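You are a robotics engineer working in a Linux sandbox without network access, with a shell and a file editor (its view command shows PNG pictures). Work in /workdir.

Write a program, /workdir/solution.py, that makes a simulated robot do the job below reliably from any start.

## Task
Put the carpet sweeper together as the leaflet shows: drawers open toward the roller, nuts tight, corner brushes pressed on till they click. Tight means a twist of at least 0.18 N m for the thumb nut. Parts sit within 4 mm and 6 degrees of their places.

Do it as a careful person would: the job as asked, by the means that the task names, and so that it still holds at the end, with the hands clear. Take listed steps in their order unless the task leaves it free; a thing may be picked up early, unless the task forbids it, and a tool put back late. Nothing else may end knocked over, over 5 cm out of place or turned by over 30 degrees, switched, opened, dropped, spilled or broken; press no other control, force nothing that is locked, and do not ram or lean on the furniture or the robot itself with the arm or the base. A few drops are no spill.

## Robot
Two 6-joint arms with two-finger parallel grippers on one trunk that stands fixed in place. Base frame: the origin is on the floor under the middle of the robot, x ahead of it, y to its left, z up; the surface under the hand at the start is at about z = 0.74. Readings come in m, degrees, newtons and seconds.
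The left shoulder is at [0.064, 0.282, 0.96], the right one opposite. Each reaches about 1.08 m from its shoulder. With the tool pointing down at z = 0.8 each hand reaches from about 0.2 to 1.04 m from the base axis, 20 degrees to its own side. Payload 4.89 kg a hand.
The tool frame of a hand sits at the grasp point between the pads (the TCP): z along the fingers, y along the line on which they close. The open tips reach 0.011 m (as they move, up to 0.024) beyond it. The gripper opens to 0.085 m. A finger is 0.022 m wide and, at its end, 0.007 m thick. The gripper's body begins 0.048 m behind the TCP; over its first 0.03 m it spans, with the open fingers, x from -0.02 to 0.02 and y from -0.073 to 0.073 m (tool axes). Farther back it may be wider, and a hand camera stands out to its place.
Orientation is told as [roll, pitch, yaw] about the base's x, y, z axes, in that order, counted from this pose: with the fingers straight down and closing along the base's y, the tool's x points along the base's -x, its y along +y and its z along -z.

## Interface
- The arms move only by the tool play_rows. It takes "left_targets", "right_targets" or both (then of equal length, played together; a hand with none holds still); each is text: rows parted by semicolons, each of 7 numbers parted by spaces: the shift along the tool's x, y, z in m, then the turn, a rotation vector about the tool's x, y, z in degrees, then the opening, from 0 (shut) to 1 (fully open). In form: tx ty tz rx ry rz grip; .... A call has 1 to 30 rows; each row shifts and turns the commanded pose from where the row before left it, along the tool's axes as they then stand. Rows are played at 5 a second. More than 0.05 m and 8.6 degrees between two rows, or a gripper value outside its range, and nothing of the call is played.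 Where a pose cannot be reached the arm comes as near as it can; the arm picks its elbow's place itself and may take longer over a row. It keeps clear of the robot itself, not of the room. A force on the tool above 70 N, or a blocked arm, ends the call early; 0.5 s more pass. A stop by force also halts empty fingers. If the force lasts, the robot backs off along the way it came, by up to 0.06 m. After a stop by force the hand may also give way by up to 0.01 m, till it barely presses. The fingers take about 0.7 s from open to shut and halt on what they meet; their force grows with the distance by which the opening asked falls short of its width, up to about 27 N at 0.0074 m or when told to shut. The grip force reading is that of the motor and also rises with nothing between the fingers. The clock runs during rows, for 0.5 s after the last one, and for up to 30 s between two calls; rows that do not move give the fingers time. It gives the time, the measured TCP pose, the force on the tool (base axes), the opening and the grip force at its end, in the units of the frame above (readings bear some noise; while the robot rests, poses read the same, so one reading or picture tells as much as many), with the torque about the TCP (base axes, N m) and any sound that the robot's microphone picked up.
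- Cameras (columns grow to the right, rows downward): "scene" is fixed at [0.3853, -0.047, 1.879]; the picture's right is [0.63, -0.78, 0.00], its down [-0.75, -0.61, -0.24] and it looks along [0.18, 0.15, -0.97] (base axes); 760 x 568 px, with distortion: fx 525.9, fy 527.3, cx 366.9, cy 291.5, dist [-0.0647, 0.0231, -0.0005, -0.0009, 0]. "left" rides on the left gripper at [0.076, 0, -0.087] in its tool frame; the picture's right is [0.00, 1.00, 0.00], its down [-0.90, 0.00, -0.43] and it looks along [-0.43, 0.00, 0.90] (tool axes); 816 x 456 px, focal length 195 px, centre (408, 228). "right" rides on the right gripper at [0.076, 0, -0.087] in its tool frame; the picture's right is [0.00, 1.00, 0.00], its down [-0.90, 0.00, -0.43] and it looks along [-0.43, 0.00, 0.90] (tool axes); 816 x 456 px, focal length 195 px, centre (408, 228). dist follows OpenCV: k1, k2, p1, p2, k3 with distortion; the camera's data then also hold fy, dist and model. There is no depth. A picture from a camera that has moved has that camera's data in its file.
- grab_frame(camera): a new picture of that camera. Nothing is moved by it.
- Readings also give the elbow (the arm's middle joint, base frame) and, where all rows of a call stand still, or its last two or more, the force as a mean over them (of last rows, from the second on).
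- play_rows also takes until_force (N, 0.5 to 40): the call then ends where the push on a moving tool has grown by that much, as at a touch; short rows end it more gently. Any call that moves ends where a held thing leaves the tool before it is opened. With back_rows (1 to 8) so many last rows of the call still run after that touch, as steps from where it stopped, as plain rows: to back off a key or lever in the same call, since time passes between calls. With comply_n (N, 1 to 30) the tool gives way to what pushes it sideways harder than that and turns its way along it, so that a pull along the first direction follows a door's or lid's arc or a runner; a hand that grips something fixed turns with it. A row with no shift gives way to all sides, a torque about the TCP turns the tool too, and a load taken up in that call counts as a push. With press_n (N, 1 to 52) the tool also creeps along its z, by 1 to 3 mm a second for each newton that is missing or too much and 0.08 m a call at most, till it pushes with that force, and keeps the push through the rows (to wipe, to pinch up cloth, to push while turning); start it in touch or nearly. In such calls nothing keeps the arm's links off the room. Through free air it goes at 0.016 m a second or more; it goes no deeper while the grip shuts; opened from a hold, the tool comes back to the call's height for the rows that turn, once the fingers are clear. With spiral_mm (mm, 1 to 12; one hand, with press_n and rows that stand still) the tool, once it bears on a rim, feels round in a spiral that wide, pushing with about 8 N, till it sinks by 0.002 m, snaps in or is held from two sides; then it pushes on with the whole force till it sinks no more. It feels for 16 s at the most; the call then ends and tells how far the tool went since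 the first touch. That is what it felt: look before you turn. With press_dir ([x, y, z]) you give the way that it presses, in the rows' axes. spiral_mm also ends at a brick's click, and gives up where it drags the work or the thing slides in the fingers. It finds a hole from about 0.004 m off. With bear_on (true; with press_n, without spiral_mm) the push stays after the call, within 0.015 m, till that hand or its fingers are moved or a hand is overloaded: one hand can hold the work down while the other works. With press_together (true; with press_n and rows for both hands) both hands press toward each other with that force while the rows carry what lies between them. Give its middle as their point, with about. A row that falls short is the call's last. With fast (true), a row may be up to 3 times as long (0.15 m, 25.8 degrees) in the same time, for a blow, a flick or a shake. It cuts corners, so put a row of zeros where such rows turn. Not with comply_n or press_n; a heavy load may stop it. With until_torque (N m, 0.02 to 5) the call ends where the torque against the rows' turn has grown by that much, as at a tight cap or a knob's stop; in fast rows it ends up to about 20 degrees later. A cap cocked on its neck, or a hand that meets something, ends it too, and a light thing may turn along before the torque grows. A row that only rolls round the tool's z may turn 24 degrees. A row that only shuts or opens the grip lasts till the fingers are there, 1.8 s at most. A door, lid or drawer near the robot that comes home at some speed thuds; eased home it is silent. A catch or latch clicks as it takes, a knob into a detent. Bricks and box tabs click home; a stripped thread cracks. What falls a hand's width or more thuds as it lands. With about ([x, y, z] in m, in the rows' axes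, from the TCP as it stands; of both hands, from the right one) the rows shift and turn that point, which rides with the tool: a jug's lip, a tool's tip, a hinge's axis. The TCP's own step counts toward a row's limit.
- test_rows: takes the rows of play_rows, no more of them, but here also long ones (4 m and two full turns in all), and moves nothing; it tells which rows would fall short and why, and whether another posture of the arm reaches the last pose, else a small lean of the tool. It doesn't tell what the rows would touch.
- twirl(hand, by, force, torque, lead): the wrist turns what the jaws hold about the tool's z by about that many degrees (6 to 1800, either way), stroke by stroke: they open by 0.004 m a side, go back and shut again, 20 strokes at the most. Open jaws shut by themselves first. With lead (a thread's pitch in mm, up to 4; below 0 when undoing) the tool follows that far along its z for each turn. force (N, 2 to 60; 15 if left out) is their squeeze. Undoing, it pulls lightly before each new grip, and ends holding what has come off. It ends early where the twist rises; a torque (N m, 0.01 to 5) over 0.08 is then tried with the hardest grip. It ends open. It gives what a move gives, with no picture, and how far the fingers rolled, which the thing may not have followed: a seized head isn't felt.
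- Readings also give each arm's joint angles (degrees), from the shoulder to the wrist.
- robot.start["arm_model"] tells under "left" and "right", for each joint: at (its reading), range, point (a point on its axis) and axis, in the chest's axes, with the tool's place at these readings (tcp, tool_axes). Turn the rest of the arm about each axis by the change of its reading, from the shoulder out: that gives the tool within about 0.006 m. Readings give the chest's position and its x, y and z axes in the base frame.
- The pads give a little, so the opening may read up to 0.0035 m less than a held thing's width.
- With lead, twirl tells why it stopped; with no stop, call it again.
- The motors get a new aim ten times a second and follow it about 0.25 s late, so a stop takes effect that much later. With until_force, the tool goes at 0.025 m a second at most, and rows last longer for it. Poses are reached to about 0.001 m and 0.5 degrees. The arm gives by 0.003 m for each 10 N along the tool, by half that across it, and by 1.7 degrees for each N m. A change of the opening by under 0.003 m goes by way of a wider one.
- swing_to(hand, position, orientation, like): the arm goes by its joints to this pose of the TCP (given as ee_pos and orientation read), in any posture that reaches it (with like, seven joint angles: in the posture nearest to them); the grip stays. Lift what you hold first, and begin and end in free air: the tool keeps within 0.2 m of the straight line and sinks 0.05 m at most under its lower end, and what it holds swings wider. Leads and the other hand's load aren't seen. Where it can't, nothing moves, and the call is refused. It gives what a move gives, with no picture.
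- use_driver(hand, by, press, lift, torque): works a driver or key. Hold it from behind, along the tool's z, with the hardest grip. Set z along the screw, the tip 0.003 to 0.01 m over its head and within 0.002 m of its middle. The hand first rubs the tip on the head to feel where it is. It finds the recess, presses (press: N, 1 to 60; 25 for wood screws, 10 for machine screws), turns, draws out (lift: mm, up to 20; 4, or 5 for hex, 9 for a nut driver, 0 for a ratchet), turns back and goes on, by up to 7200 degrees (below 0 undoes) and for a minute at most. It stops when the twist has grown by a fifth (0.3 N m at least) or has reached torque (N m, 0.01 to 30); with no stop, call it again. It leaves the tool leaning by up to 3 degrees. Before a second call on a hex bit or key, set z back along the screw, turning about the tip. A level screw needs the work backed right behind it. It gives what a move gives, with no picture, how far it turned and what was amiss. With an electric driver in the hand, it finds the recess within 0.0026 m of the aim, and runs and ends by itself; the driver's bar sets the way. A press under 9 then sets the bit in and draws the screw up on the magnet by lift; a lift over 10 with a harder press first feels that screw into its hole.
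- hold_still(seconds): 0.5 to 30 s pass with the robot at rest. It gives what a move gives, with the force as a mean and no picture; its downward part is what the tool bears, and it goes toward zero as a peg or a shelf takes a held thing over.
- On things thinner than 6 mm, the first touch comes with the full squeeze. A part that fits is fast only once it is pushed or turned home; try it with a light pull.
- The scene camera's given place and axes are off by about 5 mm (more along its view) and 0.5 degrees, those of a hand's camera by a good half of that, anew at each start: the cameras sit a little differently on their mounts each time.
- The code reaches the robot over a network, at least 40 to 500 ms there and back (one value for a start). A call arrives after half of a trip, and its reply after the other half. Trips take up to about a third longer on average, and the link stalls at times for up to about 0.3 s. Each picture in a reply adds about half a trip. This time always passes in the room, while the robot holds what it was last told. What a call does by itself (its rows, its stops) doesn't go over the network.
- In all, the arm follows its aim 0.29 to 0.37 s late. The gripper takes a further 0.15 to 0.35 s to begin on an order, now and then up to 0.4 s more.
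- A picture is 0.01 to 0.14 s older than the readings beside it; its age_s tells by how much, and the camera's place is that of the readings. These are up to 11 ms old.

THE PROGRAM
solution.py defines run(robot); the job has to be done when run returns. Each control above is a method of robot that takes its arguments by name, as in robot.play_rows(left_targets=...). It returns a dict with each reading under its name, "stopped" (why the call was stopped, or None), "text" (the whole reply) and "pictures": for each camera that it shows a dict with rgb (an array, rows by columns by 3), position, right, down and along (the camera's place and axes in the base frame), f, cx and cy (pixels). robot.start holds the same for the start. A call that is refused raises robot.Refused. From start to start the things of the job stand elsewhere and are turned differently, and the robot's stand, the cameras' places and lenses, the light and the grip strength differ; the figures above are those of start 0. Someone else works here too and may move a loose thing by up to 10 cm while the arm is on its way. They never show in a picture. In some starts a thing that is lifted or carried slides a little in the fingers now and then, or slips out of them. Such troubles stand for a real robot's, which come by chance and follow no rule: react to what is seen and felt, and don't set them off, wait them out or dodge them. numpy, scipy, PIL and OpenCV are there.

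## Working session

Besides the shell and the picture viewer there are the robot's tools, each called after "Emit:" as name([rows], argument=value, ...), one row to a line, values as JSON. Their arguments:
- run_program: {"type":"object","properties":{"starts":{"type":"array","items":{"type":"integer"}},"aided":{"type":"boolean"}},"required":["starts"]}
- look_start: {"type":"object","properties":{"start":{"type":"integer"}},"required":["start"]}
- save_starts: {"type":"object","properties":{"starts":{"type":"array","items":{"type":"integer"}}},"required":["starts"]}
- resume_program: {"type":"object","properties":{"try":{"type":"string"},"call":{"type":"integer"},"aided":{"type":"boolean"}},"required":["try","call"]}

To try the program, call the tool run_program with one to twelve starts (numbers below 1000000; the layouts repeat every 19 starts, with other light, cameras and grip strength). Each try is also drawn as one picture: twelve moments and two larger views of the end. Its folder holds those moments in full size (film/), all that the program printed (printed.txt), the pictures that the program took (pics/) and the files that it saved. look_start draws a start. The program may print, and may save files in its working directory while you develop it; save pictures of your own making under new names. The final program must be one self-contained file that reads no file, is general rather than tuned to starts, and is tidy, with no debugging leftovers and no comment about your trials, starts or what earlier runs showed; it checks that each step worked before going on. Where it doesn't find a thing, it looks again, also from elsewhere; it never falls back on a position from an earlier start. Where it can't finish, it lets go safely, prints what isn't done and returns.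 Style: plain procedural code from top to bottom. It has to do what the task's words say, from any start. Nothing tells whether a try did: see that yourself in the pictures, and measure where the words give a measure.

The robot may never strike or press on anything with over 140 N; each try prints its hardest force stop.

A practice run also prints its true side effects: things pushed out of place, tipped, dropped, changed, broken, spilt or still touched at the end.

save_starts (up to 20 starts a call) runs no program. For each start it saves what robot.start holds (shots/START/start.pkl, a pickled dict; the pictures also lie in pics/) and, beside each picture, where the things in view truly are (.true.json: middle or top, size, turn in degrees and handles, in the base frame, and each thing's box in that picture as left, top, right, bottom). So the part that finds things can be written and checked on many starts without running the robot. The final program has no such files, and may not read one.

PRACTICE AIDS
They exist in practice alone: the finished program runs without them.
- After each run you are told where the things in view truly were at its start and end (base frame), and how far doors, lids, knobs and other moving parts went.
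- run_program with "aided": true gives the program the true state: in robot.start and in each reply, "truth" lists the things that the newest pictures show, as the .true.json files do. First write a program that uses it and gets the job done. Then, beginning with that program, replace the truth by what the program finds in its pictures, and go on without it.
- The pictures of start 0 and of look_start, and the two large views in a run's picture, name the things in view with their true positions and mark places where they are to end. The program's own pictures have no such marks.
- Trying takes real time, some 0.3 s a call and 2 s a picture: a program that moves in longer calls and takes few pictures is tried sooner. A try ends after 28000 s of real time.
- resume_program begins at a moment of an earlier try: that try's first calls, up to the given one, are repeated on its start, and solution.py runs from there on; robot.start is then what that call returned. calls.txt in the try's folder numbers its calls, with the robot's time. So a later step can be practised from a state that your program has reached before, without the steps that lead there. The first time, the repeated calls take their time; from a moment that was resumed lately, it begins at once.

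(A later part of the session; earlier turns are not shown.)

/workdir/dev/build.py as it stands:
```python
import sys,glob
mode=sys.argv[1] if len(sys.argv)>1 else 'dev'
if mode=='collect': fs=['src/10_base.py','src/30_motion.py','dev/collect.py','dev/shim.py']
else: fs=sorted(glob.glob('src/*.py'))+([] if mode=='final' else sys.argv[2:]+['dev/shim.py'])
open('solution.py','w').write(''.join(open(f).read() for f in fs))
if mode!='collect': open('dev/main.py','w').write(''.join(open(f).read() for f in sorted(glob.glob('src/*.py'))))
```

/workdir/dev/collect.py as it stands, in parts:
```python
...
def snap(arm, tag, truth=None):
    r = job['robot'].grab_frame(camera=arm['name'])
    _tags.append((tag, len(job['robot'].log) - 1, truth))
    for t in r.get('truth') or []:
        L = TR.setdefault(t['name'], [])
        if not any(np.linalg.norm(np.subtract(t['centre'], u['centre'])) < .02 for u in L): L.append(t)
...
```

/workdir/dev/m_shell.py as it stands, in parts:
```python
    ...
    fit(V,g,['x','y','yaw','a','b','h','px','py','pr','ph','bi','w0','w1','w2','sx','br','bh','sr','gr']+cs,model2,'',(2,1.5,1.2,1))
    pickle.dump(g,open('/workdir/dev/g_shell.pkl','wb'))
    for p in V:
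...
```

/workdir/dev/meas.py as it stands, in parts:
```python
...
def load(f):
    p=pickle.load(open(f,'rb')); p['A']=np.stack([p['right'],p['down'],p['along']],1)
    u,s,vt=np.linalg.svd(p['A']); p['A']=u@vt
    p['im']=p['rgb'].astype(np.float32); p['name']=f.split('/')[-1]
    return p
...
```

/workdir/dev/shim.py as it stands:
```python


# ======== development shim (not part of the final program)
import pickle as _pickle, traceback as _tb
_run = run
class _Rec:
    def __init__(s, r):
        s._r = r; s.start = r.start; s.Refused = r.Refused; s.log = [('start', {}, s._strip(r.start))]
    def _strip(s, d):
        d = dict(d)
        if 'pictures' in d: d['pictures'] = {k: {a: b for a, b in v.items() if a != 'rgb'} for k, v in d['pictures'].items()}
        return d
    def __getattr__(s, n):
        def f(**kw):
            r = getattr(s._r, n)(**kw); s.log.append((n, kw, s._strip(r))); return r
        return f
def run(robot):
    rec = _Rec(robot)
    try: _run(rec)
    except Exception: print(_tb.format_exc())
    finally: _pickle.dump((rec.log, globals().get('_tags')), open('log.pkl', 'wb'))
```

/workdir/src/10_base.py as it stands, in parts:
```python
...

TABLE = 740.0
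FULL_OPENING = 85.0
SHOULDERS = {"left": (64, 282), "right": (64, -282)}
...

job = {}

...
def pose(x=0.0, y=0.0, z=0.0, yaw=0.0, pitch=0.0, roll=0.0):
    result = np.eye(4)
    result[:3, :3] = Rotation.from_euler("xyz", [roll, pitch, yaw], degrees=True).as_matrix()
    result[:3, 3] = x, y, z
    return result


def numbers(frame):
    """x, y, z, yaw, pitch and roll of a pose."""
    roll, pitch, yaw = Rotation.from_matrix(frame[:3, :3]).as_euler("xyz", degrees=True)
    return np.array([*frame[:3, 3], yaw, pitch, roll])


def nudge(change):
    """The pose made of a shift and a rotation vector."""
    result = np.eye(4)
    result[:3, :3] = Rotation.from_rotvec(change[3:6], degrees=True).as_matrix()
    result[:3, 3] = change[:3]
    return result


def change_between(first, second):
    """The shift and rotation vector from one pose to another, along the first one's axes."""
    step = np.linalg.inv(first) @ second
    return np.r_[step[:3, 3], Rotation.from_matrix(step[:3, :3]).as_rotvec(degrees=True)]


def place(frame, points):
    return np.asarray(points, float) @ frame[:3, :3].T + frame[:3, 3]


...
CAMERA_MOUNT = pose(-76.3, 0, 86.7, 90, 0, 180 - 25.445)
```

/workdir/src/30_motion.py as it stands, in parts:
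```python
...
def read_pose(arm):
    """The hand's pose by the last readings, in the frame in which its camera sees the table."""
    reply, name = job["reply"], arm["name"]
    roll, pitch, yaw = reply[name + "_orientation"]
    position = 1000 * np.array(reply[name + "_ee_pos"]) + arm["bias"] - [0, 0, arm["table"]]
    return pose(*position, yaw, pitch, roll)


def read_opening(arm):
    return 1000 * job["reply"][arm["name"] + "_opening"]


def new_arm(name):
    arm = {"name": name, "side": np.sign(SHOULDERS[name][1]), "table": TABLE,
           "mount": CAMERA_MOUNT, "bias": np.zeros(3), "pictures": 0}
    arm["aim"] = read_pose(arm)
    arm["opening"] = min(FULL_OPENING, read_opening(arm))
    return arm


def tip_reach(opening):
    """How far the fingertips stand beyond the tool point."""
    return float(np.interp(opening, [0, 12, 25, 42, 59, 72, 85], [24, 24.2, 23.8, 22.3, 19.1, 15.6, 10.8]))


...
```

Emit:
run_program(starts=[1,4,9,10], aided=true)

```text
start 1: the program ran to its end; ended at 117 s after 104 calls; force stops 0; side effects: none; picture: runs/011_start1/film.png
truly, at the start (base frame, m): sweeper shell middle [0.811, 0.079, 0.768], turned -90.0 degrees; brush roller middle [0.674, 0.371, 0.765], turned 1.0 degrees; sweeper wheel middle [0.946, 0.424, 0.774], turned 165.0 degrees; sweeper wheel middle [0.932, 0.373, 0.774], turned 165.0 degrees; sweeper wheel middle [0.919, 0.323, 0.774], turned 165.0 degrees; sweeper wheel middle [0.906, 0.273, 0.774], turned 165.0 degrees; dust drawer middle [0.536, 0.227, 0.764], turned -72.0 degrees; axle plate middle [0.842, -0.202, 0.753], turned -3.0 degrees; dust drawer middle [0.791, 0.373, 0.764], turned -112.0 degrees; axle plate middle [0.932, -0.206, 0.753], turned -3.0 degrees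; thumb nut middle [0.776, -0.271, 0.746], turned 22.0 degrees; corner brush middle [0.779, -0.363, 0.751], turned 179.0 degrees; thumb nut middle [0.554, 0.051, 0.746], turned 176.0 degrees; corner brush middle [0.554, -0.093, 0.751], turned -79.0 degrees
truly, at the end (base frame, m): sweeper shell middle [0.811, 0.079, 0.768], turned -90.0 degrees; brush roller middle [0.674, 0.371, 0.765], turned 1.0 degrees; sweeper wheel middle [0.946, 0.424, 0.774], turned 165.0 degrees; sweeper wheel middle [0.932, 0.373, 0.774], turned 165.0 degrees; sweeper wheel middle [0.919, 0.323, 0.774], turned 165.0 degrees; sweeper wheel middle [0.906, 0.273, 0.774], turned 165.0 degrees; dust drawer middle [0.536, 0.227, 0.764], turned -72.0 degrees; axle plate middle [0.842, -0.202, 0.753], turned -3.0 degrees; dust drawer middle [0.791, 0.373, 0.764], turned -112.0 degrees; axle plate middle [0.932, -0.206, 0.753], turned -3.0 degrees; thumb nut middle [0.776, -0.271, 0.746], turned 22.0 degrees; corner brush middle [0.779, -0.363, 0.751], turned 179.0 degrees; thumb nut middle [0.554, 0.051, 0.746], turned 176.0 degrees; corner brush middle [0.554, -0.093, 0.751], turned -79.0 degrees; wheel cradle middle [0.925, 0.348, 0.759], turned -105.0 degrees; sweeper leaflet middle [1.089, 0.065, 0.873], turned -91.0 degrees
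the right hand can't reach [865.  86. 121.]
the right hand can't reach [870. 151. 132.]
the left hand can't reach [901.  87. 132.]
Traceback (most recent call last):
  File "solution.py", line 245, in run
    try: _run(rec)
         ~~~~^^^^^
  File "solution.py", line 225, in run
    park(arm)
    ~~~~^^^^^
  File "solution.py", line 181, in park
    travel(arm, pose(450, 480 * arm["side"], LOOKOUT_HEIGHT + 15), LOOKOUT_HEIGHT)
    ~~~~~~^^^^^^^^^^^^^^^^^^^^^^^^^^^^^^^^^^^^^^^^^^^^^^^^^^^^^^^^^^^^^^^^^^^^^^^^
  File "solution.py", line 167, in travel
    raise Trouble(f"the {arm['name']} hand can't reach {np.round(goal[:3, 3])}")
<run_path>.Trouble: the left hand can't reach [450. 480. 300.]

start 4: the program ran to its end; ended at 156 s after 110 calls; force stops 0; side effects: none; picture: runs/011_start4/film.png
truly, at the start (base frame, m): sweeper shell middle [0.658, 0.065, 0.768], turned -91.0 degrees; brush roller middle [0.411, 0.255, 0.765], turned 14.0 degrees; sweeper wheel middle [0.784, 0.473, 0.774], turned -176.0 degrees; sweeper wheel middle [0.787, 0.421, 0.774], turned -176.0 degrees; sweeper wheel middle [0.791, 0.369, 0.774], turned -176.0 degrees; sweeper wheel middle [0.795, 0.317, 0.774], turned -176.0 degrees; dust drawer middle [0.554, 0.386, 0.764], turned -94.0 degrees; axle plate middle [0.614, -0.201, 0.753], turned -4.0 degrees; dust drawer middle [0.657, 0.362, 0.764], turned -87.0 degrees; axle plate middle [0.704, -0.207, 0.753], turned -4.0 degrees; thumb nut middle [0.495, -0.133, 0.746], turned 90.0 degrees; corner brush middle [0.433, 0.049, 0.751], turned -131.0 degrees; thumb nut middle [0.439, -0.112, 0.746], turned 175.0 degrees; corner brush middle [0.477, -0.241, 0.751], turned -158.0 degrees; plate rest middle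 [0.659, -0.204, 0.745], turned -94.0 degrees; wheel cradle middle [0.788, 0.395, 0.759], turned -86.0 degrees
truly, at the end (base frame, m): sweeper shell middle [0.658, 0.065, 0.768], turned -91.0 degrees; brush roller middle [0.411, 0.255, 0.765], turned 14.0 degrees; sweeper wheel middle [0.784, 0.473, 0.774], turned -176.0 degrees; sweeper wheel middle [0.787, 0.421, 0.774], turned -176.0 degrees; sweeper wheel middle [0.791, 0.369, 0.774], turned -176.0 degrees; sweeper wheel middle [0.795, 0.317, 0.774], turned -176.0 degrees; dust drawer middle [0.554, 0.386, 0.764], turned -94.0 degrees; axle plate middle [0.614, -0.201, 0.753], turned -4.0 degrees; dust drawer middle [0.657, 0.362, 0.764], turned -87.0 degrees; axle plate middle [0.704, -0.207, 0.753], turned -4.0 degrees; thumb nut middle [0.495, -0.133, 0.746], turned 90.0 degrees; corner brush middle [0.433, 0.049, 0.751], turned -131.0 degrees; thumb nut middle [0.439, -0.112, 0.746], turned 175.0 degrees; corner brush middle [0.477, -0.241, 0.751], turned -158.0 degrees; blue plug middle [0.52, -0.417, 0.746], turned 0.0 degrees; white plug middle [0.567, -0.389, 0.745], turned 0.0 degrees
the right hand can't reach [711. 143. 132.]

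start 9: the program ran to its end; ended at 104 s after 109 calls; force stops 0; side effects: none; picture: runs/011_start9/film.png
truly, at the start (base frame, m): sweeper shell middle [0.608, 0.034, 0.768], turned -91.0 degrees; brush roller middle [0.494, 0.323, 0.765], turned 23.0 degrees; sweeper wheel middle [0.764, 0.449, 0.774], turned 170.0 degrees; sweeper wheel middle [0.755, 0.397, 0.774], turned 170.0 degrees; sweeper wheel middle [0.747, 0.346, 0.774], turned 170.0 degrees; sweeper wheel middle [0.738, 0.295, 0.774], turned 170.0 degrees; dust drawer middle [0.629, 0.335, 0.764], turned -76.0 degrees; axle plate middle [0.706, -0.281, 0.753], turned -11.0 degrees; dust drawer middle [0.893, 0.442, 0.764], turned 62.0 degrees; axle plate middle [0.795, -0.298, 0.753], turned -11.0 degrees; thumb nut middle [0.605, -0.383, 0.746], turned 88.0 degrees; corner brush middle [0.505, -0.372, 0.751], turned -82.0 degrees; thumb nut middle [0.578, -0.22, 0.746], turned 23.0 degrees; corner brush middle [0.516, -0.246, 0.751], turned 94.0 degrees; wheel cradle middle [0.75, 0.372, 0.759], turned -100.0 degrees; plate rest middle [0.75, -0.289, 0.745], turned -101.0 degrees
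truly, at the end (base frame, m): sweeper shell middle [0.608, 0.034, 0.768], turned -91.0 degrees; brush roller middle [0.494, 0.323, 0.765], turned 23.0 degrees; sweeper wheel middle [0.764, 0.449, 0.774], turned 170.0 degrees; sweeper wheel middle [0.755, 0.397, 0.774], turned 170.0 degrees; sweeper wheel middle [0.747, 0.346, 0.774], turned 170.0 degrees; sweeper wheel middle [0.738, 0.295, 0.774], turned 170.0 degrees; dust drawer middle [0.629, 0.335, 0.764], turned -76.0 degrees; axle plate middle [0.706, -0.281, 0.753], turned -11.0 degrees; dust drawer middle [0.893, 0.442, 0.764], turned 62.0 degrees; axle plate middle [0.795, -0.298, 0.753], turned -11.0 degrees; thumb nut middle [0.605, -0.383, 0.746], turned 88.0 degrees; corner brush middle [0.505, -0.372, 0.751], turned -82.0 degrees; thumb nut middle [0.578, -0.22, 0.746], turned 23.0 degrees; corner brush middle [0.516, -0.246, 0.751], turned 94.0 degrees; blue plug middle [0.52, -0.467, 0.746], turned 0.0 degrees; white plug middle [0.567, -0.439, 0.745], turned 0.0 degrees
the left hand can't reach [987. 437. 150.]

start 10: the program ran to its end; ended at 93 s after 96 calls; force stops 0; side effects: none; picture: runs/011_start10/film.png
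truly, at the start (base frame, m): sweeper shell middle [0.819, -0.131, 0.768], turned -88.0 degrees; brush roller middle [0.717, 0.138, 0.765], turned -7.0 degrees; sweeper wheel middle [0.946, 0.238, 0.774], turned -180.0 degrees; sweeper wheel middle [0.946, 0.186, 0.774], turned -180.0 degrees; sweeper wheel middle [0.946, 0.134, 0.774], turned -180.0 degrees; sweeper wheel middle [0.946, 0.082, 0.774], turned -180.0 degrees; dust drawer middle [0.893, 0.401, 0.764], turned -169.0 degrees; axle plate middle [0.85, -0.395, 0.753], turned 0.0 degrees; dust drawer middle [0.838, 0.181, 0.764], turned -95.0 degrees; axle plate middle [0.94, -0.395, 0.753], turned 0.0 degrees; thumb nut middle [0.778, -0.512, 0.746], turned 102.0 degrees; corner brush middle [0.711, -0.382, 0.751], turned 96.0 degrees; thumb nut middle [0.623, -0.25, 0.746], turned -149.0 degrees; corner brush middle [0.601, -0.057, 0.751], turned -129.0 degrees; white plug middle [0.717, -0.589, 0.745], turned 0.0 degrees; plate rest middle [0.895, -0.395, 0.745], turned -90.0 degrees
truly, at the end (base frame, m): sweeper shell middle [0.819, -0.131, 0.768], turned -88.0 degrees; brush roller middle [0.717, 0.138, 0.765], turned -7.0 degrees; sweeper wheel middle [0.946, 0.238, 0.774], turned -180.0 degrees; sweeper wheel middle [0.946, 0.186, 0.774], turned -180.0 degrees; sweeper wheel middle [0.946, 0.134, 0.774], turned -180.0 degrees; sweeper wheel middle [0.946, 0.082, 0.774], turned -180.0 degrees; dust drawer middle [0.893, 0.401, 0.764], turned -169.0 degrees; axle plate middle [0.85, -0.395, 0.753], turned 0.0 degrees; dust drawer middle [0.838, 0.181, 0.764], turned -95.0 degrees; axle plate middle [0.94, -0.395, 0.753], turned 0.0 degrees; thumb nut middle [0.778, -0.512, 0.746], turned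 102.0 degrees; corner brush middle [0.711, -0.382, 0.751], turned 96.0 degrees; thumb nut middle [0.623, -0.25, 0.746], turned -149.0 degrees; corner brush middle [0.601, -0.057, 0.751], turned -129.0 degrees; wheel cradle middle [0.945, 0.16, 0.759], turned -90.0 degrees; keeper bar middle [0.8, 0.557, 0.748], turned -90.0 degrees
the right hand can't reach [894. -79. 132.]
the left hand can't reach [ 748. -207.  123.]
the left hand can't reach [ 796. -169.  170.]
the left hand can't reach [ 851. -180.  121.]
the left hand can't reach [ 908. -147.  132.]
the left hand can't reach [ 834. -101.  170.]
the left hand can't reach [946. 186. 130.]
Traceback (most recent call last):
  File "solution.py", line 245, in run
    try: _run(rec)
         ~~~~^^^^^
  File "solution.py", line 225, in run
    park(arm)
    ~~~~^^^^^
  File "solution.py", line 181, in park
    travel(arm, pose(450, 480 * arm["side"], LOOKOUT_HEIGHT + 15), LOOKOUT_HEIGHT)
    ~~~~~~^^^^^^^^^^^^^^^^^^^^^^^^^^^^^^^^^^^^^^^^^^^^^^^^^^^^^^^^^^^^^^^^^^^^^^^^
  File "solution.py", line 167, in travel
    raise Trouble(f"the {arm['name']} hand can't reach {np.round(goal[:3, 3])}")
<run_path>.Trouble: the left hand can't reach [450. 480. 300.]
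```

```bash
cd /workdir && python3 - <<'E'
import pickle,numpy as np
for k in (1,4,9,10):
    log,tags=pickle.load(open(f'runs/011_start{k}/log.pkl','rb'))
    last=None
    for i,(n,kw,r) in enumerate(log):
        if 'left_ee_pos' in r: last=r
        if n=='test_rows' and 'short' in r['text']:
            h=list(kw)[0][:-8]
            print(k,i,h,last[h+'_ee_pos'],last[h+'_orientation'],last[h+'_joint angles'],'rows',list(kw.values())[0].count(';')+1,'|',r['text'])
    print(log[5][2].keys())
E
```

```text
1 21 right [0.8237, 0.0473, 0.9084] [0.0, -9.9, -53.9] [25.5, 66.9, 0.0, 20.5, 89.3, 99.8, 79.3] rows 3 | right hand would fall short: row 2, 3 (row 2: joint 3 at its end (1 is at the shoulder); short by 0.01 m and 7.0 degrees; no clear posture reaches the last pose from here; it does with the tool turned by [23.0, -19.0, 0.0] degrees about the base axes)
1 22 right [0.8237, 0.0473, 0.9084] [0.0, -9.9, -53.9] [25.5, 66.9, 0.0, 20.5, 89.3, 99.8, 79.3] rows 6 | right hand would fall short: row 2, 3, 4, 5, 6 (row 2: joint 3 at its end (1 is at the shoulder); short by 0.012 m and 11.0 degrees; no clear posture reaches the last pose from here)
1 70 left [0.8507, 0.0442, 0.8588] [-0.1, 0.2, -35.3] [16.6, 62.7, 0.0, 35.2, 97.7, 90.0, -18.7] rows 2 | left hand would fall short: row 1, 2 (row 1: joint 3 at its end (1 is at the shoulder); short by 0.012 m and 8.0 degrees; no clear posture reaches the last pose from here)
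1 104 left [0.9341, 0.3719, 0.8689] [0.2, 0.1, -14.9] [-5.6, 62.2, 0.0, 34.7, 96.9, 90.2, -20.5] rows 7 | left hand would fall short: row 2 (row 2: joint 3 at its end (1 is at the shoulder); short by 0.01 m and 0.0 degrees; another posture of the arm reaches the last pose)
dict_keys(['stopped', 'text', 'taken', 'truth', 'pictures'])
4 24 right [0.7108, 0.077, 0.8591] [-0.2, 0.0, 10.7] [28.0, 52.0, 0.0, 55.9, 107.8, 90.2, 17.3] rows 2 | right hand would fall short: row 2 (row 2: joint 3 at its end (1 is at the shoulder); short by 0.019 m and 12.0 degrees; no clear posture reaches the last pose from here; it does with the tool turned by [23.0, -19.0, 0.0] degrees about the base axes)
dict_keys(['stopped', 'text', 'taken', 'truth', 'pictures'])
9 98 left [0.8381, 0.5168, 0.8902] [-0.1, 0.2, 62.0] [-17.0, 45.3, 0.0, 63.6, 108.8, 89.8, 45.1] rows 3 | left hand would fall short: row 3 (row 3: joint 3 at its end (1 is at the shoulder); short by 0.018 m and 0.0 degrees; no clear posture reaches the last pose from here; it does with the tool turned by [-14.0, -26.0, 0.0] degrees about the base axes)
dict_keys(['stopped', 'text', 'taken', 'truth', 'pictures'])
10 24 right [0.8723, -0.141, 0.8613] [0.0, 0.1, -8.6] [10.0, 59.0, 0.0, 42.2, 101.0, 90.0, 18.6] rows 2 | right hand would fall short: row 1, 2 (row 1: joint 3 at its end (1 is at the shoulder); short by 0.006 m and 4.0 degrees; no clear posture reaches the last pose from here)
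10 63 left [0.5013, -0.0015, 1.0254] [0.0, -0.2, 0.1] [31.0, 15.9, 0.0, 89.2, 105.2, 90.1, 31.1] rows 9 | left hand would fall short: row 9 (row 9: joint 3 at its end (1 is at the shoulder); short by 0.032 m and 0.0 degrees; no clear posture reaches the last pose from here; it does with the tool turned by [-18.0, -22.0, -10.0] degrees about the base axes)
10 64 left [0.5013, -0.0015, 1.0254] [0.0, -0.2, 0.1] [31.0, 15.9, 0.0, 89.2, 105.2, 90.1, 31.1] rows 8 | left hand would fall short: row 8 (row 8: joint 3 at its end (1 is at the shoulder); short by 0.031 m and 0.0 degrees; no clear posture reaches the last pose from here; it does with the tool turned by [-10.0, -28.0, 5.0] degrees about the base axes)
10 65 left [0.5013, -0.0015, 1.0254] [0.0, -0.2, 0.1] [31.0, 15.9, 0.0, 89.2, 105.2, 90.1, 31.1] rows 7 | left hand would fall short: row 6, 7 (row 6: joint 3 at its end (1 is at the shoulder); short by 0.012 m and 0.0 degrees; no clear posture reaches the last pose from here)
10 66 left [0.5013, -0.0015, 1.0254] [0.0, -0.2, 0.1] [31.0, 15.9, 0.0, 89.2, 105.2, 90.1, 31.1] rows 8 | left hand would fall short: row 6, 7, 8 (row 6: joint 3 at its end (1 is at the shoulder); short by 0.073 m and 0.0 degrees; no clear posture reaches the last pose from here)
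10 67 left [0.5013, -0.0015, 1.0254] [0.0, -0.2, 0.1] [31.0, 15.9, 0.0, 89.2, 105.2, 90.1, 31.1] rows 7 | left hand would fall short: row 7 (row 7: joint 3 at its end (1 is at the shoulder); short by 0.028 m and 0.0 degrees; no clear posture reaches the last pose from here; it does with the tool turned by [-19.0, -23.0, -5.0] degrees about the base axes)
10 95 left [0.9428, 0.2376, 0.8666] [-0.1, 0.0, -0.1] [3.1, 70.1, 0.0, 19.4, 89.5, 89.9, 3.0] rows 2 | left hand would fall short: row 2 (row 2: joint 3 at its end (1 is at the shoulder); short by 0.009 m and 0.0 degrees; no clear posture reaches the last pose from here; it does with the tool turned by [0.0, -30.0, 0.0] degrees about the base axes)
10 96 left [0.9428, 0.2376, 0.8666] [-0.1, 0.0, -0.1] [3.1, 70.1, 0.0, 19.4, 89.5, 89.9, 3.0] rows 8 | left hand would fall short: row 1, 2 (row 1: joint 3 at its end (1 is at the shoulder); short by 0.021 m and 0.0 degrees; another posture of the arm reaches the last pose)
dict_keys(['stopped', 'text', 'taken', 'truth', 'pictures'])
```

```bash
cd /workdir
cat > src/20_vision.py <<'E'


# ---------------------------------------------------------------- what the things look like

def box(xs, ys, zs):
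    return np.array([(x, y, z) for x in xs for y in ys for z in zs], float)


def disc(radius, heights, x=0.0, y=0.0):
    turn = np.radians(np.arange(0, 360, 10))
    return np.array([(x + radius * np.cos(a), y + radius * np.sin(a), z) for z in heights for a in turn])


def both(value):
    return -value, value


# Weights on red, green and blue, in a picture scaled so that the table reads 1 in each.
RED = np.array([[1.6, -3.2, 1.6]])
YELLOW = np.array([[0, 2.0, -2.0]])
BLUE = np.array([[-1.6, 0, 1.6]])
BRIGHT = np.array([[1.0, 1.2, 0.8]])
DARK = np.array([[-1.8, 0, 0]])

RIM = 37.8
# A look is a list of (convex solids, colours that fall off across their outline, lowest trusted z).
LOOKS = {
    "shell": [([box(both(133.65), both(93.65), (0, RIM))]
               + [disc(18.75, (0, RIM), x, -112) for x in both(115)], RED, RIM - 0.1)],
    "drawer": [([box(both(82.75), both(26.85), [34])], BRIGHT, 0)],
    "roller": [([np.vstack([box(both(75), both(26.8), both(2.5)), box(both(75), both(15.5), [22.5])]),
                 disc(3, both(97))[:, [2, 0, 1]]], YELLOW, -9)],
    "wheel": [([np.vstack([disc(26.8, both(5)), disc(24, both(7.9))])[:, [0, 2, 1]]],
               np.vstack([DARK, -2 * RED]), -99)],
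    "plate": [([box(both(93.75), both(28.85), (0, 7))], BLUE, 6.9)],
    "nut": [([disc(12.5, (0, 12.6))], YELLOW, 0), ([disc(3.2, [12.6])], DARK, 0)],
    "brush": [([disc(23, [20])], YELLOW, 0), ([disc(9.7, [18.2])], -YELLOW, 0)],
}


def gripper_solids(opening):
    """The gripper as convex solids in the hand's frame, a little larger than it is."""
    gap, tip = opening / 2 - 0.8, -tip_reach(opening) - 1
    solids = [box((-24, 24), both(42), (45, 70))]
    for side in both(1):
        solids.append(box(both(12), (side * gap, side * (gap + 16)), (tip, tip + 40)))
        knuckle = box(both(22), (side * (gap - 1), side * (gap + 30)), [tip + 34])
        solids.append(np.vstack([knuckle, box(both(24), (side * 4, side * 75), [70])]))
    return solids


# ---------------------------------------------------------------- pictures

def camera_of(picture):
    return picture["hand"] @ picture["arm"]["mount"]


def project(picture, points):
    """Pixels of points, and the points in the camera's axes."""
    seen = place(np.linalg.inv(camera_of(picture)), points)
    return picture["f"] * seen[..., :2] / np.maximum(seen[..., 2:], 1) + picture["centre"], seen


def sample(image, pixels):
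    pixels = np.clip(pixels, -9999, 9999).astype(np.float32)
    return cv2.remap(image, pixels[..., 0], pixels[..., 1], cv2.INTER_LINEAR)


def mask_of(picture, solids):
    """1 where the picture is hidden by none of the solids."""
    free = np.ones(picture["image"].shape[:2], np.uint8)
    for solid in solids:
        pixels, seen = project(picture, solid)
        if seen[:, 2].min() > 5:
            cv2.fillConvexPoly(free, cv2.convexHull(np.round(pixels).astype(np.int32)), 0)
    return free


def grab(arm):
    """A new picture of the hand's camera, scaled so that the table reads 1 in every colour."""
    shot = job["robot"].grab_frame(camera=arm["name"])["pictures"][arm["name"]]
    camera = pose(*(1000 * np.array(shot["position"]) - [0, 0, arm["table"]]))
    camera[:3, :3] = Rotation.from_matrix(np.c_[shot["right"], shot["down"], shot["along"]]).as_matrix()
    picture = {"arm": arm, "hand": camera @ np.linalg.inv(CAMERA_MOUNT), "f": shot["f"],
               "centre": np.array([shot["cx"], shot["cy"]]) - 0.5, "image": shot["rgb"].astype(np.float32)}
    arm["pictures"] += 1
    drift = (picture["hand"] - read_pose(arm))[:3, 3] / min(arm["pictures"], 12)
    arm["bias"], arm["aim"] = arm["bias"] + drift, pose(*drift) @ arm["aim"]
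    picture["free"] = mask_of(picture, [place(picture["hand"], s) for s in gripper_solids(read_opening(arm))])
    picture["free"][[0, -1], :] = picture["free"][:, [0, -1]] = 0
    colours = picture["image"][::3, ::3][picture["free"][::3, ::3] > 0]
    greyish = (colours.min(1) > 0.55 * colours.max(1)) & (colours.max(1) > 0.6 * np.median(colours.max(1)))
    picture["image"] /= np.median(colours[greyish] if greyish.any() else colours, axis=0) + 1e-3
    return picture


# ---------------------------------------------------------------- fitting outlines

def outline(picture, solids, frame, lowest):
    """Points on the outline of joined convex solids as the camera sees it, and outward pixel normals."""
    eye = camera_of(picture)[:3, 3]

    def flat(points):
        return 100 * (points[:, :2] - eye[:2]) / np.maximum(eye[2] - points[:, 2:], 1)

    hulls = []
    for solid in solids:
        order = cv2.convexHull(flat(place(frame, solid)).astype(np.float32), returnPoints=False)[:, 0]
        hulls.append(solid[order])
    points, tangents = [], []
    for hull in hulls:
        sides = np.roll(hull, -1, 0) - hull
        counts = np.maximum(1, np.round(np.linalg.norm(sides, axis=1) / 3)).astype(int)
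        which = np.repeat(np.arange(len(hull)), counts)
        share = np.concatenate([(np.arange(count) + 0.5) / count for count in counts])
        own = hull[which] + share[:, None] * sides[which]
        spots, keep = flat(place(frame, own)), own[:, 2] >= lowest
        for other in hulls:
            if other is not hull:
                corners = flat(place(frame, other))
                ways = np.roll(corners, -1, 0) - corners
                inward = ways[:, ::-1] * [-1, 1] / (np.linalg.norm(ways, axis=1, keepdims=True) + 1e-9)
                keep &= ((spots[:, None] - corners) * inward).sum(2).min(1) < -1
        points.append(place(frame, own[keep]))
        tangents.append(sides[which][keep] @ frame[:3, :3].T)
    points, tangents = np.vstack(points), np.vstack(tangents)
    along = project(picture, points + 0.01 * tangents)[0] - project(picture, points)[0]
    return points, along[:, ::-1] * [-1, 1] / (np.linalg.norm(along, axis=1, keepdims=True) + 1e-12)


def edges(picture, kind, frame, span):
    """Looks for the edge within span pixels of each visible outline point.

    Gives rows of: the point, the pixels that it moves outward per mm, the edge's offset, its strength.
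    """
    found = [np.zeros((0, 8))]
    steps = np.arange(-span - 1.5, span + 1.51, 0.5)
    for solids, colours, lowest in LOOKS[kind]:
        points, normals = outline(picture, solids, frame, lowest)
        pixels, seen = project(picture, points)
        if not len(points):
            continue
        near = pixels[:, None] + np.array([-2.5, 0, 2.5])[:, None] * normals[:, None]
        visible = (sample(picture["free"].astype(np.float32), near).min(1) > 0.99) & (seen[:, 2] > 20)
        if not visible.any():
            continue
        points, normals, pixels, seen = points[visible], normals[visible], pixels[visible], seen[visible]
        line = pixels[:, None] + steps[:, None] * normals[:, None]
        beside = normals[:, None, ::-1] * [-1, 1]
        profile = sum(sample(picture["image"], line + shift * beside) for shift in (-0.8, 0, 0.8)) / 3 @ colours.T
        fall = (profile[:, :-4] - profile[:, 4:]).max(2)
        fall *= sample(picture["free"].astype(np.float32), line)[:, 2:-2] > 0.5
        before, here, after = fall[:, :-2], fall[:, 1:-1], fall[:, 2:]
        peaks = np.where((here >= before) & (here > after), here, 0)
        best = np.arange(len(points)), (peaks * np.exp(-0.5 * (steps[3:-3] / span) ** 2)).argmax(1)
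        bend = np.minimum(before[best] - 2 * here[best] + after[best], -1e-6)
        offset = steps[3:-3][best[1]] + np.clip(0.25 * (before[best] - after[best]) / bend, -0.5, 0.5)
        pull = np.c_[normals, -(normals * seen[:, :2]).sum(1) / seen[:, 2]] * picture["f"] / seen[:, 2:]
        found.append(np.c_[points, pull @ camera_of(picture)[:3, :3].T, offset, peaks[best]])
    return np.vstack(found)


def leverage(found, frame):
    """How the outline points move outward as the frame shifts along, and turns about, its own axes."""
    axes, pull = frame[:3, :3], found[:, 3:6]
    return np.c_[pull @ axes, np.radians(np.cross(found[:, :3] - frame[:3, 3], pull) @ axes)]


def trust(found, span):
    return np.clip(found[:, 7] / 0.12 - 0.5, 0, 1) / (1 + (3 * found[:, 6] / span) ** 2)


def agreement(pictures, kind, frame):
    """The share of the visible outline at which the pictures show an edge."""
    found = np.vstack([edges(picture, kind, frame, 2) for picture in pictures])
    return float(((found[:, 7] > 0.1) & (abs(found[:, 6]) < 1.2)).sum() / max(len(found), 20))


def fit(pictures, kind, frame, leeway, spans=(5, 5, 3, 3, 2, 1.5, 1.5), mount_leeway=None):
    """Moves a thing's frame, within its leeway, till its outline lies on the pictures' edges.

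    With mount_leeway the place of the camera on its hand is corrected too.
    """
    arm, first_frame = pictures[0]["arm"], frame
    first_mount = arm["mount"]
    leeway = np.maximum(np.r_[leeway, np.zeros(6) if mount_leeway is None else mount_leeway], 1e-4)
    change = np.zeros(12)
    for span in spans:
        stiffness, force = np.diag(leeway ** -2.0), -change / leeway ** 2
        for picture in pictures:
            found = edges(picture, kind, frame, span)
            slopes = np.c_[leverage(found, frame), -leverage(found, camera_of(picture))]
            weighted = slopes.T * trust(found, span)
            stiffness, force = stiffness + weighted @ slopes, force + weighted @ found[:, 6]
        change += np.linalg.solve(stiffness, force)
        frame = first_frame @ nudge(change[:6])
        if mount_leeway is not None:
            arm["mount"] = first_mount @ nudge(change[6:])
    return frame
E
cat > dev/off.py <<'E'
"""offline helpers: load logged pictures through main.grab"""
import sys,pickle,glob,numpy as np,cv2,os
sys.path.insert(0,'/workdir/dev')
import main as M
np.set_printoptions(precision=2,suppress=True,linewidth=200)
class Fake:
    def grab_frame(s,camera): return {'pictures':{camera:s.shot}}
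def mk(arm,shot,read):
    f=Fake(); f.shot=shot; M.job.update(robot=f,reply=read)
    return M.grab(arm)
def load(d):
    log,tags=pickle.load(open(d+'/log.pkl','rb')); M.job['reply']=log[0][2]
    A={n:M.new_arm(n) for n in('left','right')}; P={}; last=log[0][2]
    files=sorted(glob.glob(d+'/pics/*.png'),key=lambda f:int(os.path.basename(f).split('_')[0])); files=[f for f in files if not os.path.basename(f).startswith('000')]; k=0
    for i,(n,kw,r) in enumerate(log):
        if 'left_ee_pos' in r: last=r
        if n=='grab_frame':
            h=kw['camera']; s=dict(r['pictures'][h]); s['rgb']=cv2.imread(files[k])[:,:,::-1]; 
            P[i]=mk(A[h],s,last); P[i]['file']=files[k]; P[i]['opening']=last[h+'_opening']*1000; k+=1
    return A,P,tags,log
def old(f,A):
    p=pickle.load(open(f,'rb')); r=p['read']
    h=min(('left','right'),key=lambda h:np.linalg.norm(p['position']-r[h+'_ee_pos']))
    M.job['reply']=r
    if h not in A: A[h]=M.new_arm(h)
    q=mk(A[h],p,r); q['file']=f; q['opening']=r[h+'_opening']*1000; return q
def draw(p,items=(),crop=None,sc=2,mask=True,size=None):
    im=np.clip((p['image'][:,:,::-1]*.5)**.8*255,0,255).astype(np.uint8)
    im=cv2.resize(im,None,fx=sc,fy=sc,interpolation=cv2.INTER_CUBIC)
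    if mask:
        cs,_=cv2.findContours(cv2.resize(p['free'],None,fx=sc,fy=sc,interpolation=cv2.INTER_NEAREST),cv2.RETR_LIST,cv2.CHAIN_APPROX_SIMPLE); cv2.drawContours(im,cs,-1,(255,0,255),1)
    c=None
    for kind,F in items:
        e=M.edges(p,kind,F,2)
        if len(e)==0: continue
        uv=M.project(p,e[:,:3])[0]; c=uv.mean(0) if c is None else c
        for (u,v),r in zip(uv,e):
            cv2.circle(im,(int((u+.5)*sc),int((v+.5)*sc)),1,(0,255,0) if r[7]>.1 and abs(r[6])<1.2 else (255,255,0),-1)
    if size is not None:
        c=(408,228) if c is None else c
        x=int(np.clip(c[0]-size[0]/2,0,816-size[0])); y=int(np.clip(c[1]-size[1]/2,0,456-size[1])); crop=(x,y,x+size[0],y+size[1])
    if crop: im=im[int(crop[1]*sc):int(crop[3]*sc),int(crop[0]*sc):int(crop[2]*sc)]
    im=np.ascontiguousarray(im); cv2.putText(im,p.get('label') or '/'.join(p['file'].split('/')[-3:]),(3,12),0,.4,(255,255,255),1)
    return im
def sheet(ims,cols,out='v/a.png'):
    h=max(i.shape[0] for i in ims); w=max(i.shape[1] for i in ims)
    W=np.zeros((h*((len(ims)+cols-1)//cols),w*cols,3),np.uint8)
    for k,i in enumerate(ims): W[(k//cols)*h:(k//cols)*h+i.shape[0],(k%cols)*w:(k%cols)*w+i.shape[1]]=i
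    cv2.imwrite(out,W)
E
python3 dev/build.py && cat > /tmp/t.py <<'E'
import sys; sys.path.insert(0,'/workdir/dev')
from off import *
import time
ims=[]
for k in (1,4,9,10):
    A,P,tags,log=load(f'runs/011_start{k}')
    for h in A:
        V=[(P[i],T) for t,i,T in tags if t=='calib' and P[i]['arm']['name']==h]
        S=V[0][1]; V=[v for v,_ in V]; t0=time.time()
        F=M.fit(V,'shell',S,[8,8,2,0,0,3],(10,10,6,6,4,3,2,2,1.5,1.5),[3,3,3,.6,.6,.6])
        print(k,h,len(V),M.numbers(S)[:4],M.numbers(F)[:4],M.change_between(M.CAMERA_MOUNT,A[h]['mount']),[round(M.agreement([v],'shell',F),2) for v in V],round(time.time()-t0,1))
        print('   single',[np.round(M.change_between(F,M.fit([v],'shell',F,[8,8,0,0,0,3]))[[0,1,5]],2).tolist() for v in V])
        if h=='left': ims+=[draw(v,[('shell',F)],sc=1) for v in V[:2]]
sheet(ims,2)
E
python3 /tmp/t.py
```

```text
1 left 5 [801.  79.   0. -90.] [799.91  80.61   0.23 -89.56] [ 2.03 -0.23 -4.88  0.34 -0.13 -0.17] [1.0, 1.0, 1.0, 1.0, 1.0] 0.5
   single [[0.02, -0.02, 0.01], [0.14, 0.19, 0.02], [0.01, -0.14, -0.01], [-0.07, 0.05, 0.02], [0.03, 0.01, -0.02]]
1 right 4 [801.  79.   0. -90.] [799.47  79.72   1.72 -89.52] [ 0.61 -0.87  5.12  0.1   0.15 -0.56] [1.0, 1.0, 1.0, 1.0] 0.4
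   single [[0.0, -0.01, -0.01], [-0.02, -0.0, 0.02], [0.1, -0.03, -0.02], [-0.02, 0.03, 0.0]]
4 left 6 [648.    65.17   0.   -91.  ] [648.66  66.52  -0.1  -91.2 ] [-0.31  0.48  1.51  0.05  0.32  0.23] [1.0, 1.0, 1.0, 1.0, 1.0, 1.0] 0.4
   single [[-0.01, 0.0, 0.01], [0.23, 0.15, 0.01], [0.19, -0.07, -0.02], [-0.07, -0.01, -0.02], [-0.02, -0.04, 0.02], [-0.23, 0.04, 0.05]]
4 right 5 [648.    65.17   0.   -91.  ] [647.31  66.74   0.66 -91.18] [-0.75 -2.36 -5.42  0.03  0.13  0.35] [1.0, 1.0, 1.0, 1.0, 1.0] 0.3
   single [[-0.07, 0.02, 0.0], [-0.03, -0.02, 0.01], [0.05, 0.01, 0.0], [0.01, 0.1, -0.03], [0.06, -0.07, -0.01]]
9 left 6 [598.    34.17   0.   -91.  ] [596.52  35.74  -0.4  -90.99] [ 0.13  3.27 -3.2  -0.06 -0.    0.16] [1.0, 1.0, 1.0, 1.0, 1.0, 1.0] 0.6
   single [[0.03, 0.09, 0.02], [-0.05, -0.0, 0.01], [0.14, -0.08, -0.03], [0.0, 0.03, -0.0], [-0.08, -0.0, -0.02], [-0.09, -0.0, 0.02]]
9 right 6 [598.    34.17   0.   -91.  ] [597.35  34.48   1.3  -90.98] [-0.53 -0.15 -5.91  0.04 -0.04  0.37] [1.0, 1.0, 1.0, 1.0, 1.0, 1.0] 0.5
   single [[-0.01, -0.13, -0.0], [0.03, 0.29, -0.03], [-0.0, -0.19, -0.04], [-0.02, 0.02, 0.01], [-0.03, 0.39, 0.0], [0.03, -0.17, -0.01]]
10 left 1 [ 809.01 -131.35    0.    -88.  ] [ 807.71 -131.21    1.71  -88.03] [-0.17 -0.98  3.73 -0.05 -0.11 -0.03] [1.0] 0.1
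   single [[0.0, -0.0, -0.0]]
10 right 5 [ 809.01 -131.35    0.    -88.  ] [ 808.21 -131.13    1.59  -87.42] [-1.67 -0.79  1.4   0.3   0.6  -0.35] [1.0, 1.0, 1.0, 1.0, 1.0] 0.5
   single [[0.08, -0.06, 0.02], [0.0, 0.08, -0.0], [-0.01, -0.06, -0.01], [-0.11, 0.03, 0.01], [0.02, 0.01, 0.01]]
```

View /workdir/v/a.png

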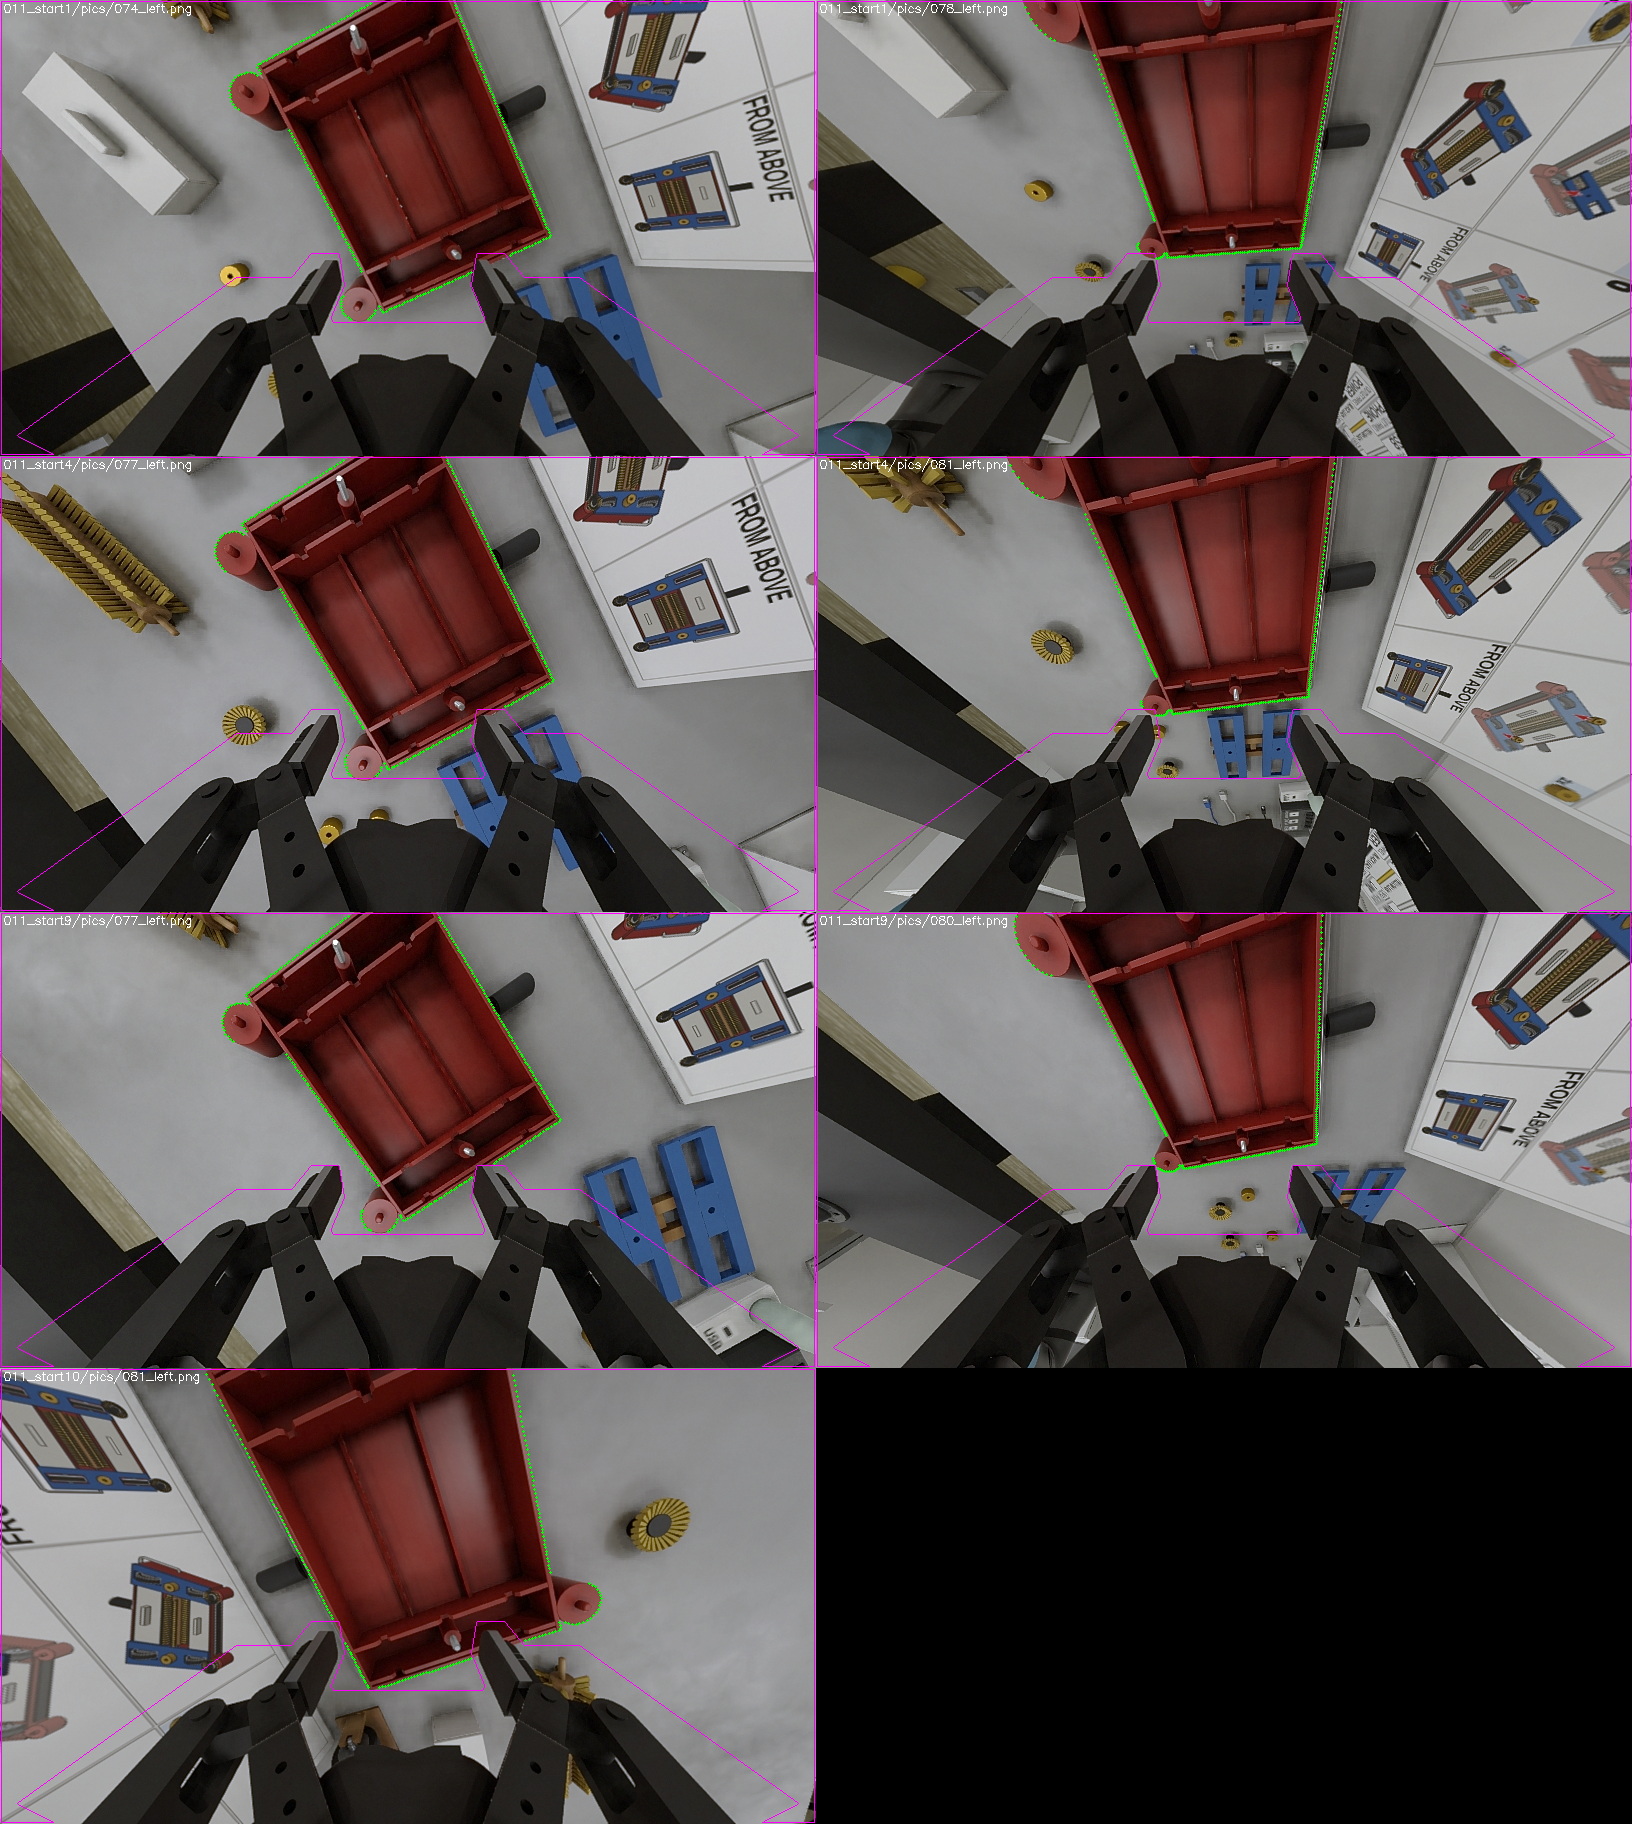

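```bash
cd /workdir && python3 - <<'E'
s=open('src/20_vision.py').read()
old=s[s.index('def gripper_solids'):s.index('# ---------------------------------------------------------------- pictures')]
new='''def gripper_solids(opening):
    """The gripper as convex solids in the hand's frame, a little larger than it is."""
    gap, tip = opening / 2 - 0.8, -tip_reach(opening) - 1
    solids = [np.vstack([box(both(17), both(24), [46]), box(both(36), both(40), [75])])]
    for side in both(1):
        def level(half, inner, outer, z):
            return box(both(half), (side * inner, side * outer), [z])

        solids.append(np.vstack([level(12, gap, gap + 10, tip), level(12, gap, gap + 18, tip + 40)]))
        solids.append(np.vstack([level(15, gap + 8, gap + 32, tip + 40), level(15, 30, 64, 70)]))
        solids.append(np.vstack([level(21, gap - 1, gap + 16, tip + 38), level(21, 4, 24, 75)]))
    return solids


'''
s=s.replace(old,new)
s=s.replace('''def camera_of(picture):
    return picture["hand"] @ picture["arm"]["mount"]
''','''def hand_of(picture):
    """The hand's pose when the picture was taken, freed of the offset between camera data and readings."""
    return pose(*(-picture["arm"]["bias"] - [0, 0, job["table"]])) @ picture["hand"]


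def camera_of(picture):
    return hand_of(picture) @ picture["arm"]["mount"]
''')
s=s.replace('''pose(*(1000 * np.array(shot["position"]) - [0, 0, arm["table"]]))''','''pose(*1000 * np.array(shot["position"]))''')
s=s.replace('''    drift = (picture["hand"] - read_pose(arm))[:3, 3] / min(arm["pictures"], 12)
    arm["bias"], arm["aim"] = arm["bias"] + drift, pose(*drift) @ arm["aim"]
    picture["free"] = mask_of(picture, [place(picture["hand"], s) for s in gripper_solids(read_opening(arm))])
''','''    arm["bias"] += np.clip((hand_of(picture) - read_pose(arm))[:3, 3], -2, 2) / min(arm["pictures"], 12)
    picture["free"] = mask_of(picture, [place(hand_of(picture), s) for s in gripper_solids(read_opening(arm))])
''')
s=s.replace('RIM = 37.8','RIM = 38.8')
open('src/20_vision.py','w').write(s)
s=open('src/30_motion.py').read()
s=s.replace('''    """The hand's pose by the last readings, in the frame in which its camera sees the table."""
''','')
s=s.replace(''' + arm["bias"] - [0, 0, arm["table"]]''',''' - [0, 0, job["table"]]''').replace(''' "table": TABLE,
           "mount"''',''' "mount"''')
open('src/30_motion.py','w').write(s)
s=open('src/10_base.py').read()
s=s.replace('TABLE = 740.0\n','').replace('job = {}','job = {"table": 740.0}')
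open('src/10_base.py','w').write(s)
s=open('dev/off.py').read()
s+='''
def calib(A,P,tags):
    for h in A:
        V=[(P[i],T) for t,i,T in tags if t=='calib' and P[i]['arm']['name']==h]
        S=V[0][1]; V=[v for v,_ in V]
        F=M.fit(V,'shell',S,[8,8,.3,0,0,3],(10,10,6,6,4,3,2,2,1.5,1.5),[3,3,3,.6,.6,.6])
    for p in P.values(): remask(p)
    return F
def remask(p):
    p['free']=M.mask_of(p,[M.place(M.hand_of(p),s) for s in M.gripper_solids(p['opening'])]); p['free'][[0,-1],:]=0; p['free'][:,[0,-1]]=0
def start0():
    A={}; V=[old(f,A) for f in sorted(glob.glob('/workdir/runs/003_start0/s*.pkl')+glob.glob('/workdir/runs/002_start0/a*.pkl')+glob.glob('/workdir/runs/00[5-9]_start0/*[eg].pkl')+glob.glob('/workdir/runs/010_start0/*[eg].pkl'))]
    S=M.pose(461.5,17,0,3.24)
    F=M.fit([v for v in V if v['arm']['name']=='left' and ('003' in v['file'])],'shell',S,[8,8,.3,0,0,3],(6,6,4,3,2,2,1.5,1.5),[3,3,3,.6,.6,.6])
    G=M.fit([v for v in V if v['arm']['name']=='right'],'shell',F,[.2,.2,0,0,0,.05],(6,6,4,3,2,2,1.5,1.5),[3,3,3,.6,.6,.6])
    return A,F
'''
open('dev/off.py','w').write(s)
E
python3 dev/build.py && cat > /tmp/t.py <<'E'
import sys; sys.path.insert(0,'/workdir/dev')
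from off import *
A,F=start0(); print(M.numbers(F),[(M.change_between(M.CAMERA_MOUNT,a['mount']),a['bias']) for a in A.values()])
pickle.dump((A,F),open('dev/cal0.pkl','wb'))
ims=[draw(old(f'runs/004_start0/g{g}.pkl',A),crop=(60,200,756,456),sc=1.4) for g in (0,30,50,70,100)]
ims.append(draw(old(f'runs/008_start0/n0e.pkl',A),crop=(60,200,756,456),sc=1.4))
sheet(ims,2)
E
python3 /tmp/t.py
```

```text
[461.63  16.68  -0.49   3.25   0.    -0.  ] [(array([ 0.51,  1.5 , -1.61, -0.11,  0.03, -0.01]), array([ 0.43,  0.32, -0.71])), (array([-0.76,  0.73, -3.29, -0.36,  0.02,  0.53]), array([-0.65,  0.66,  0.29]))]
```

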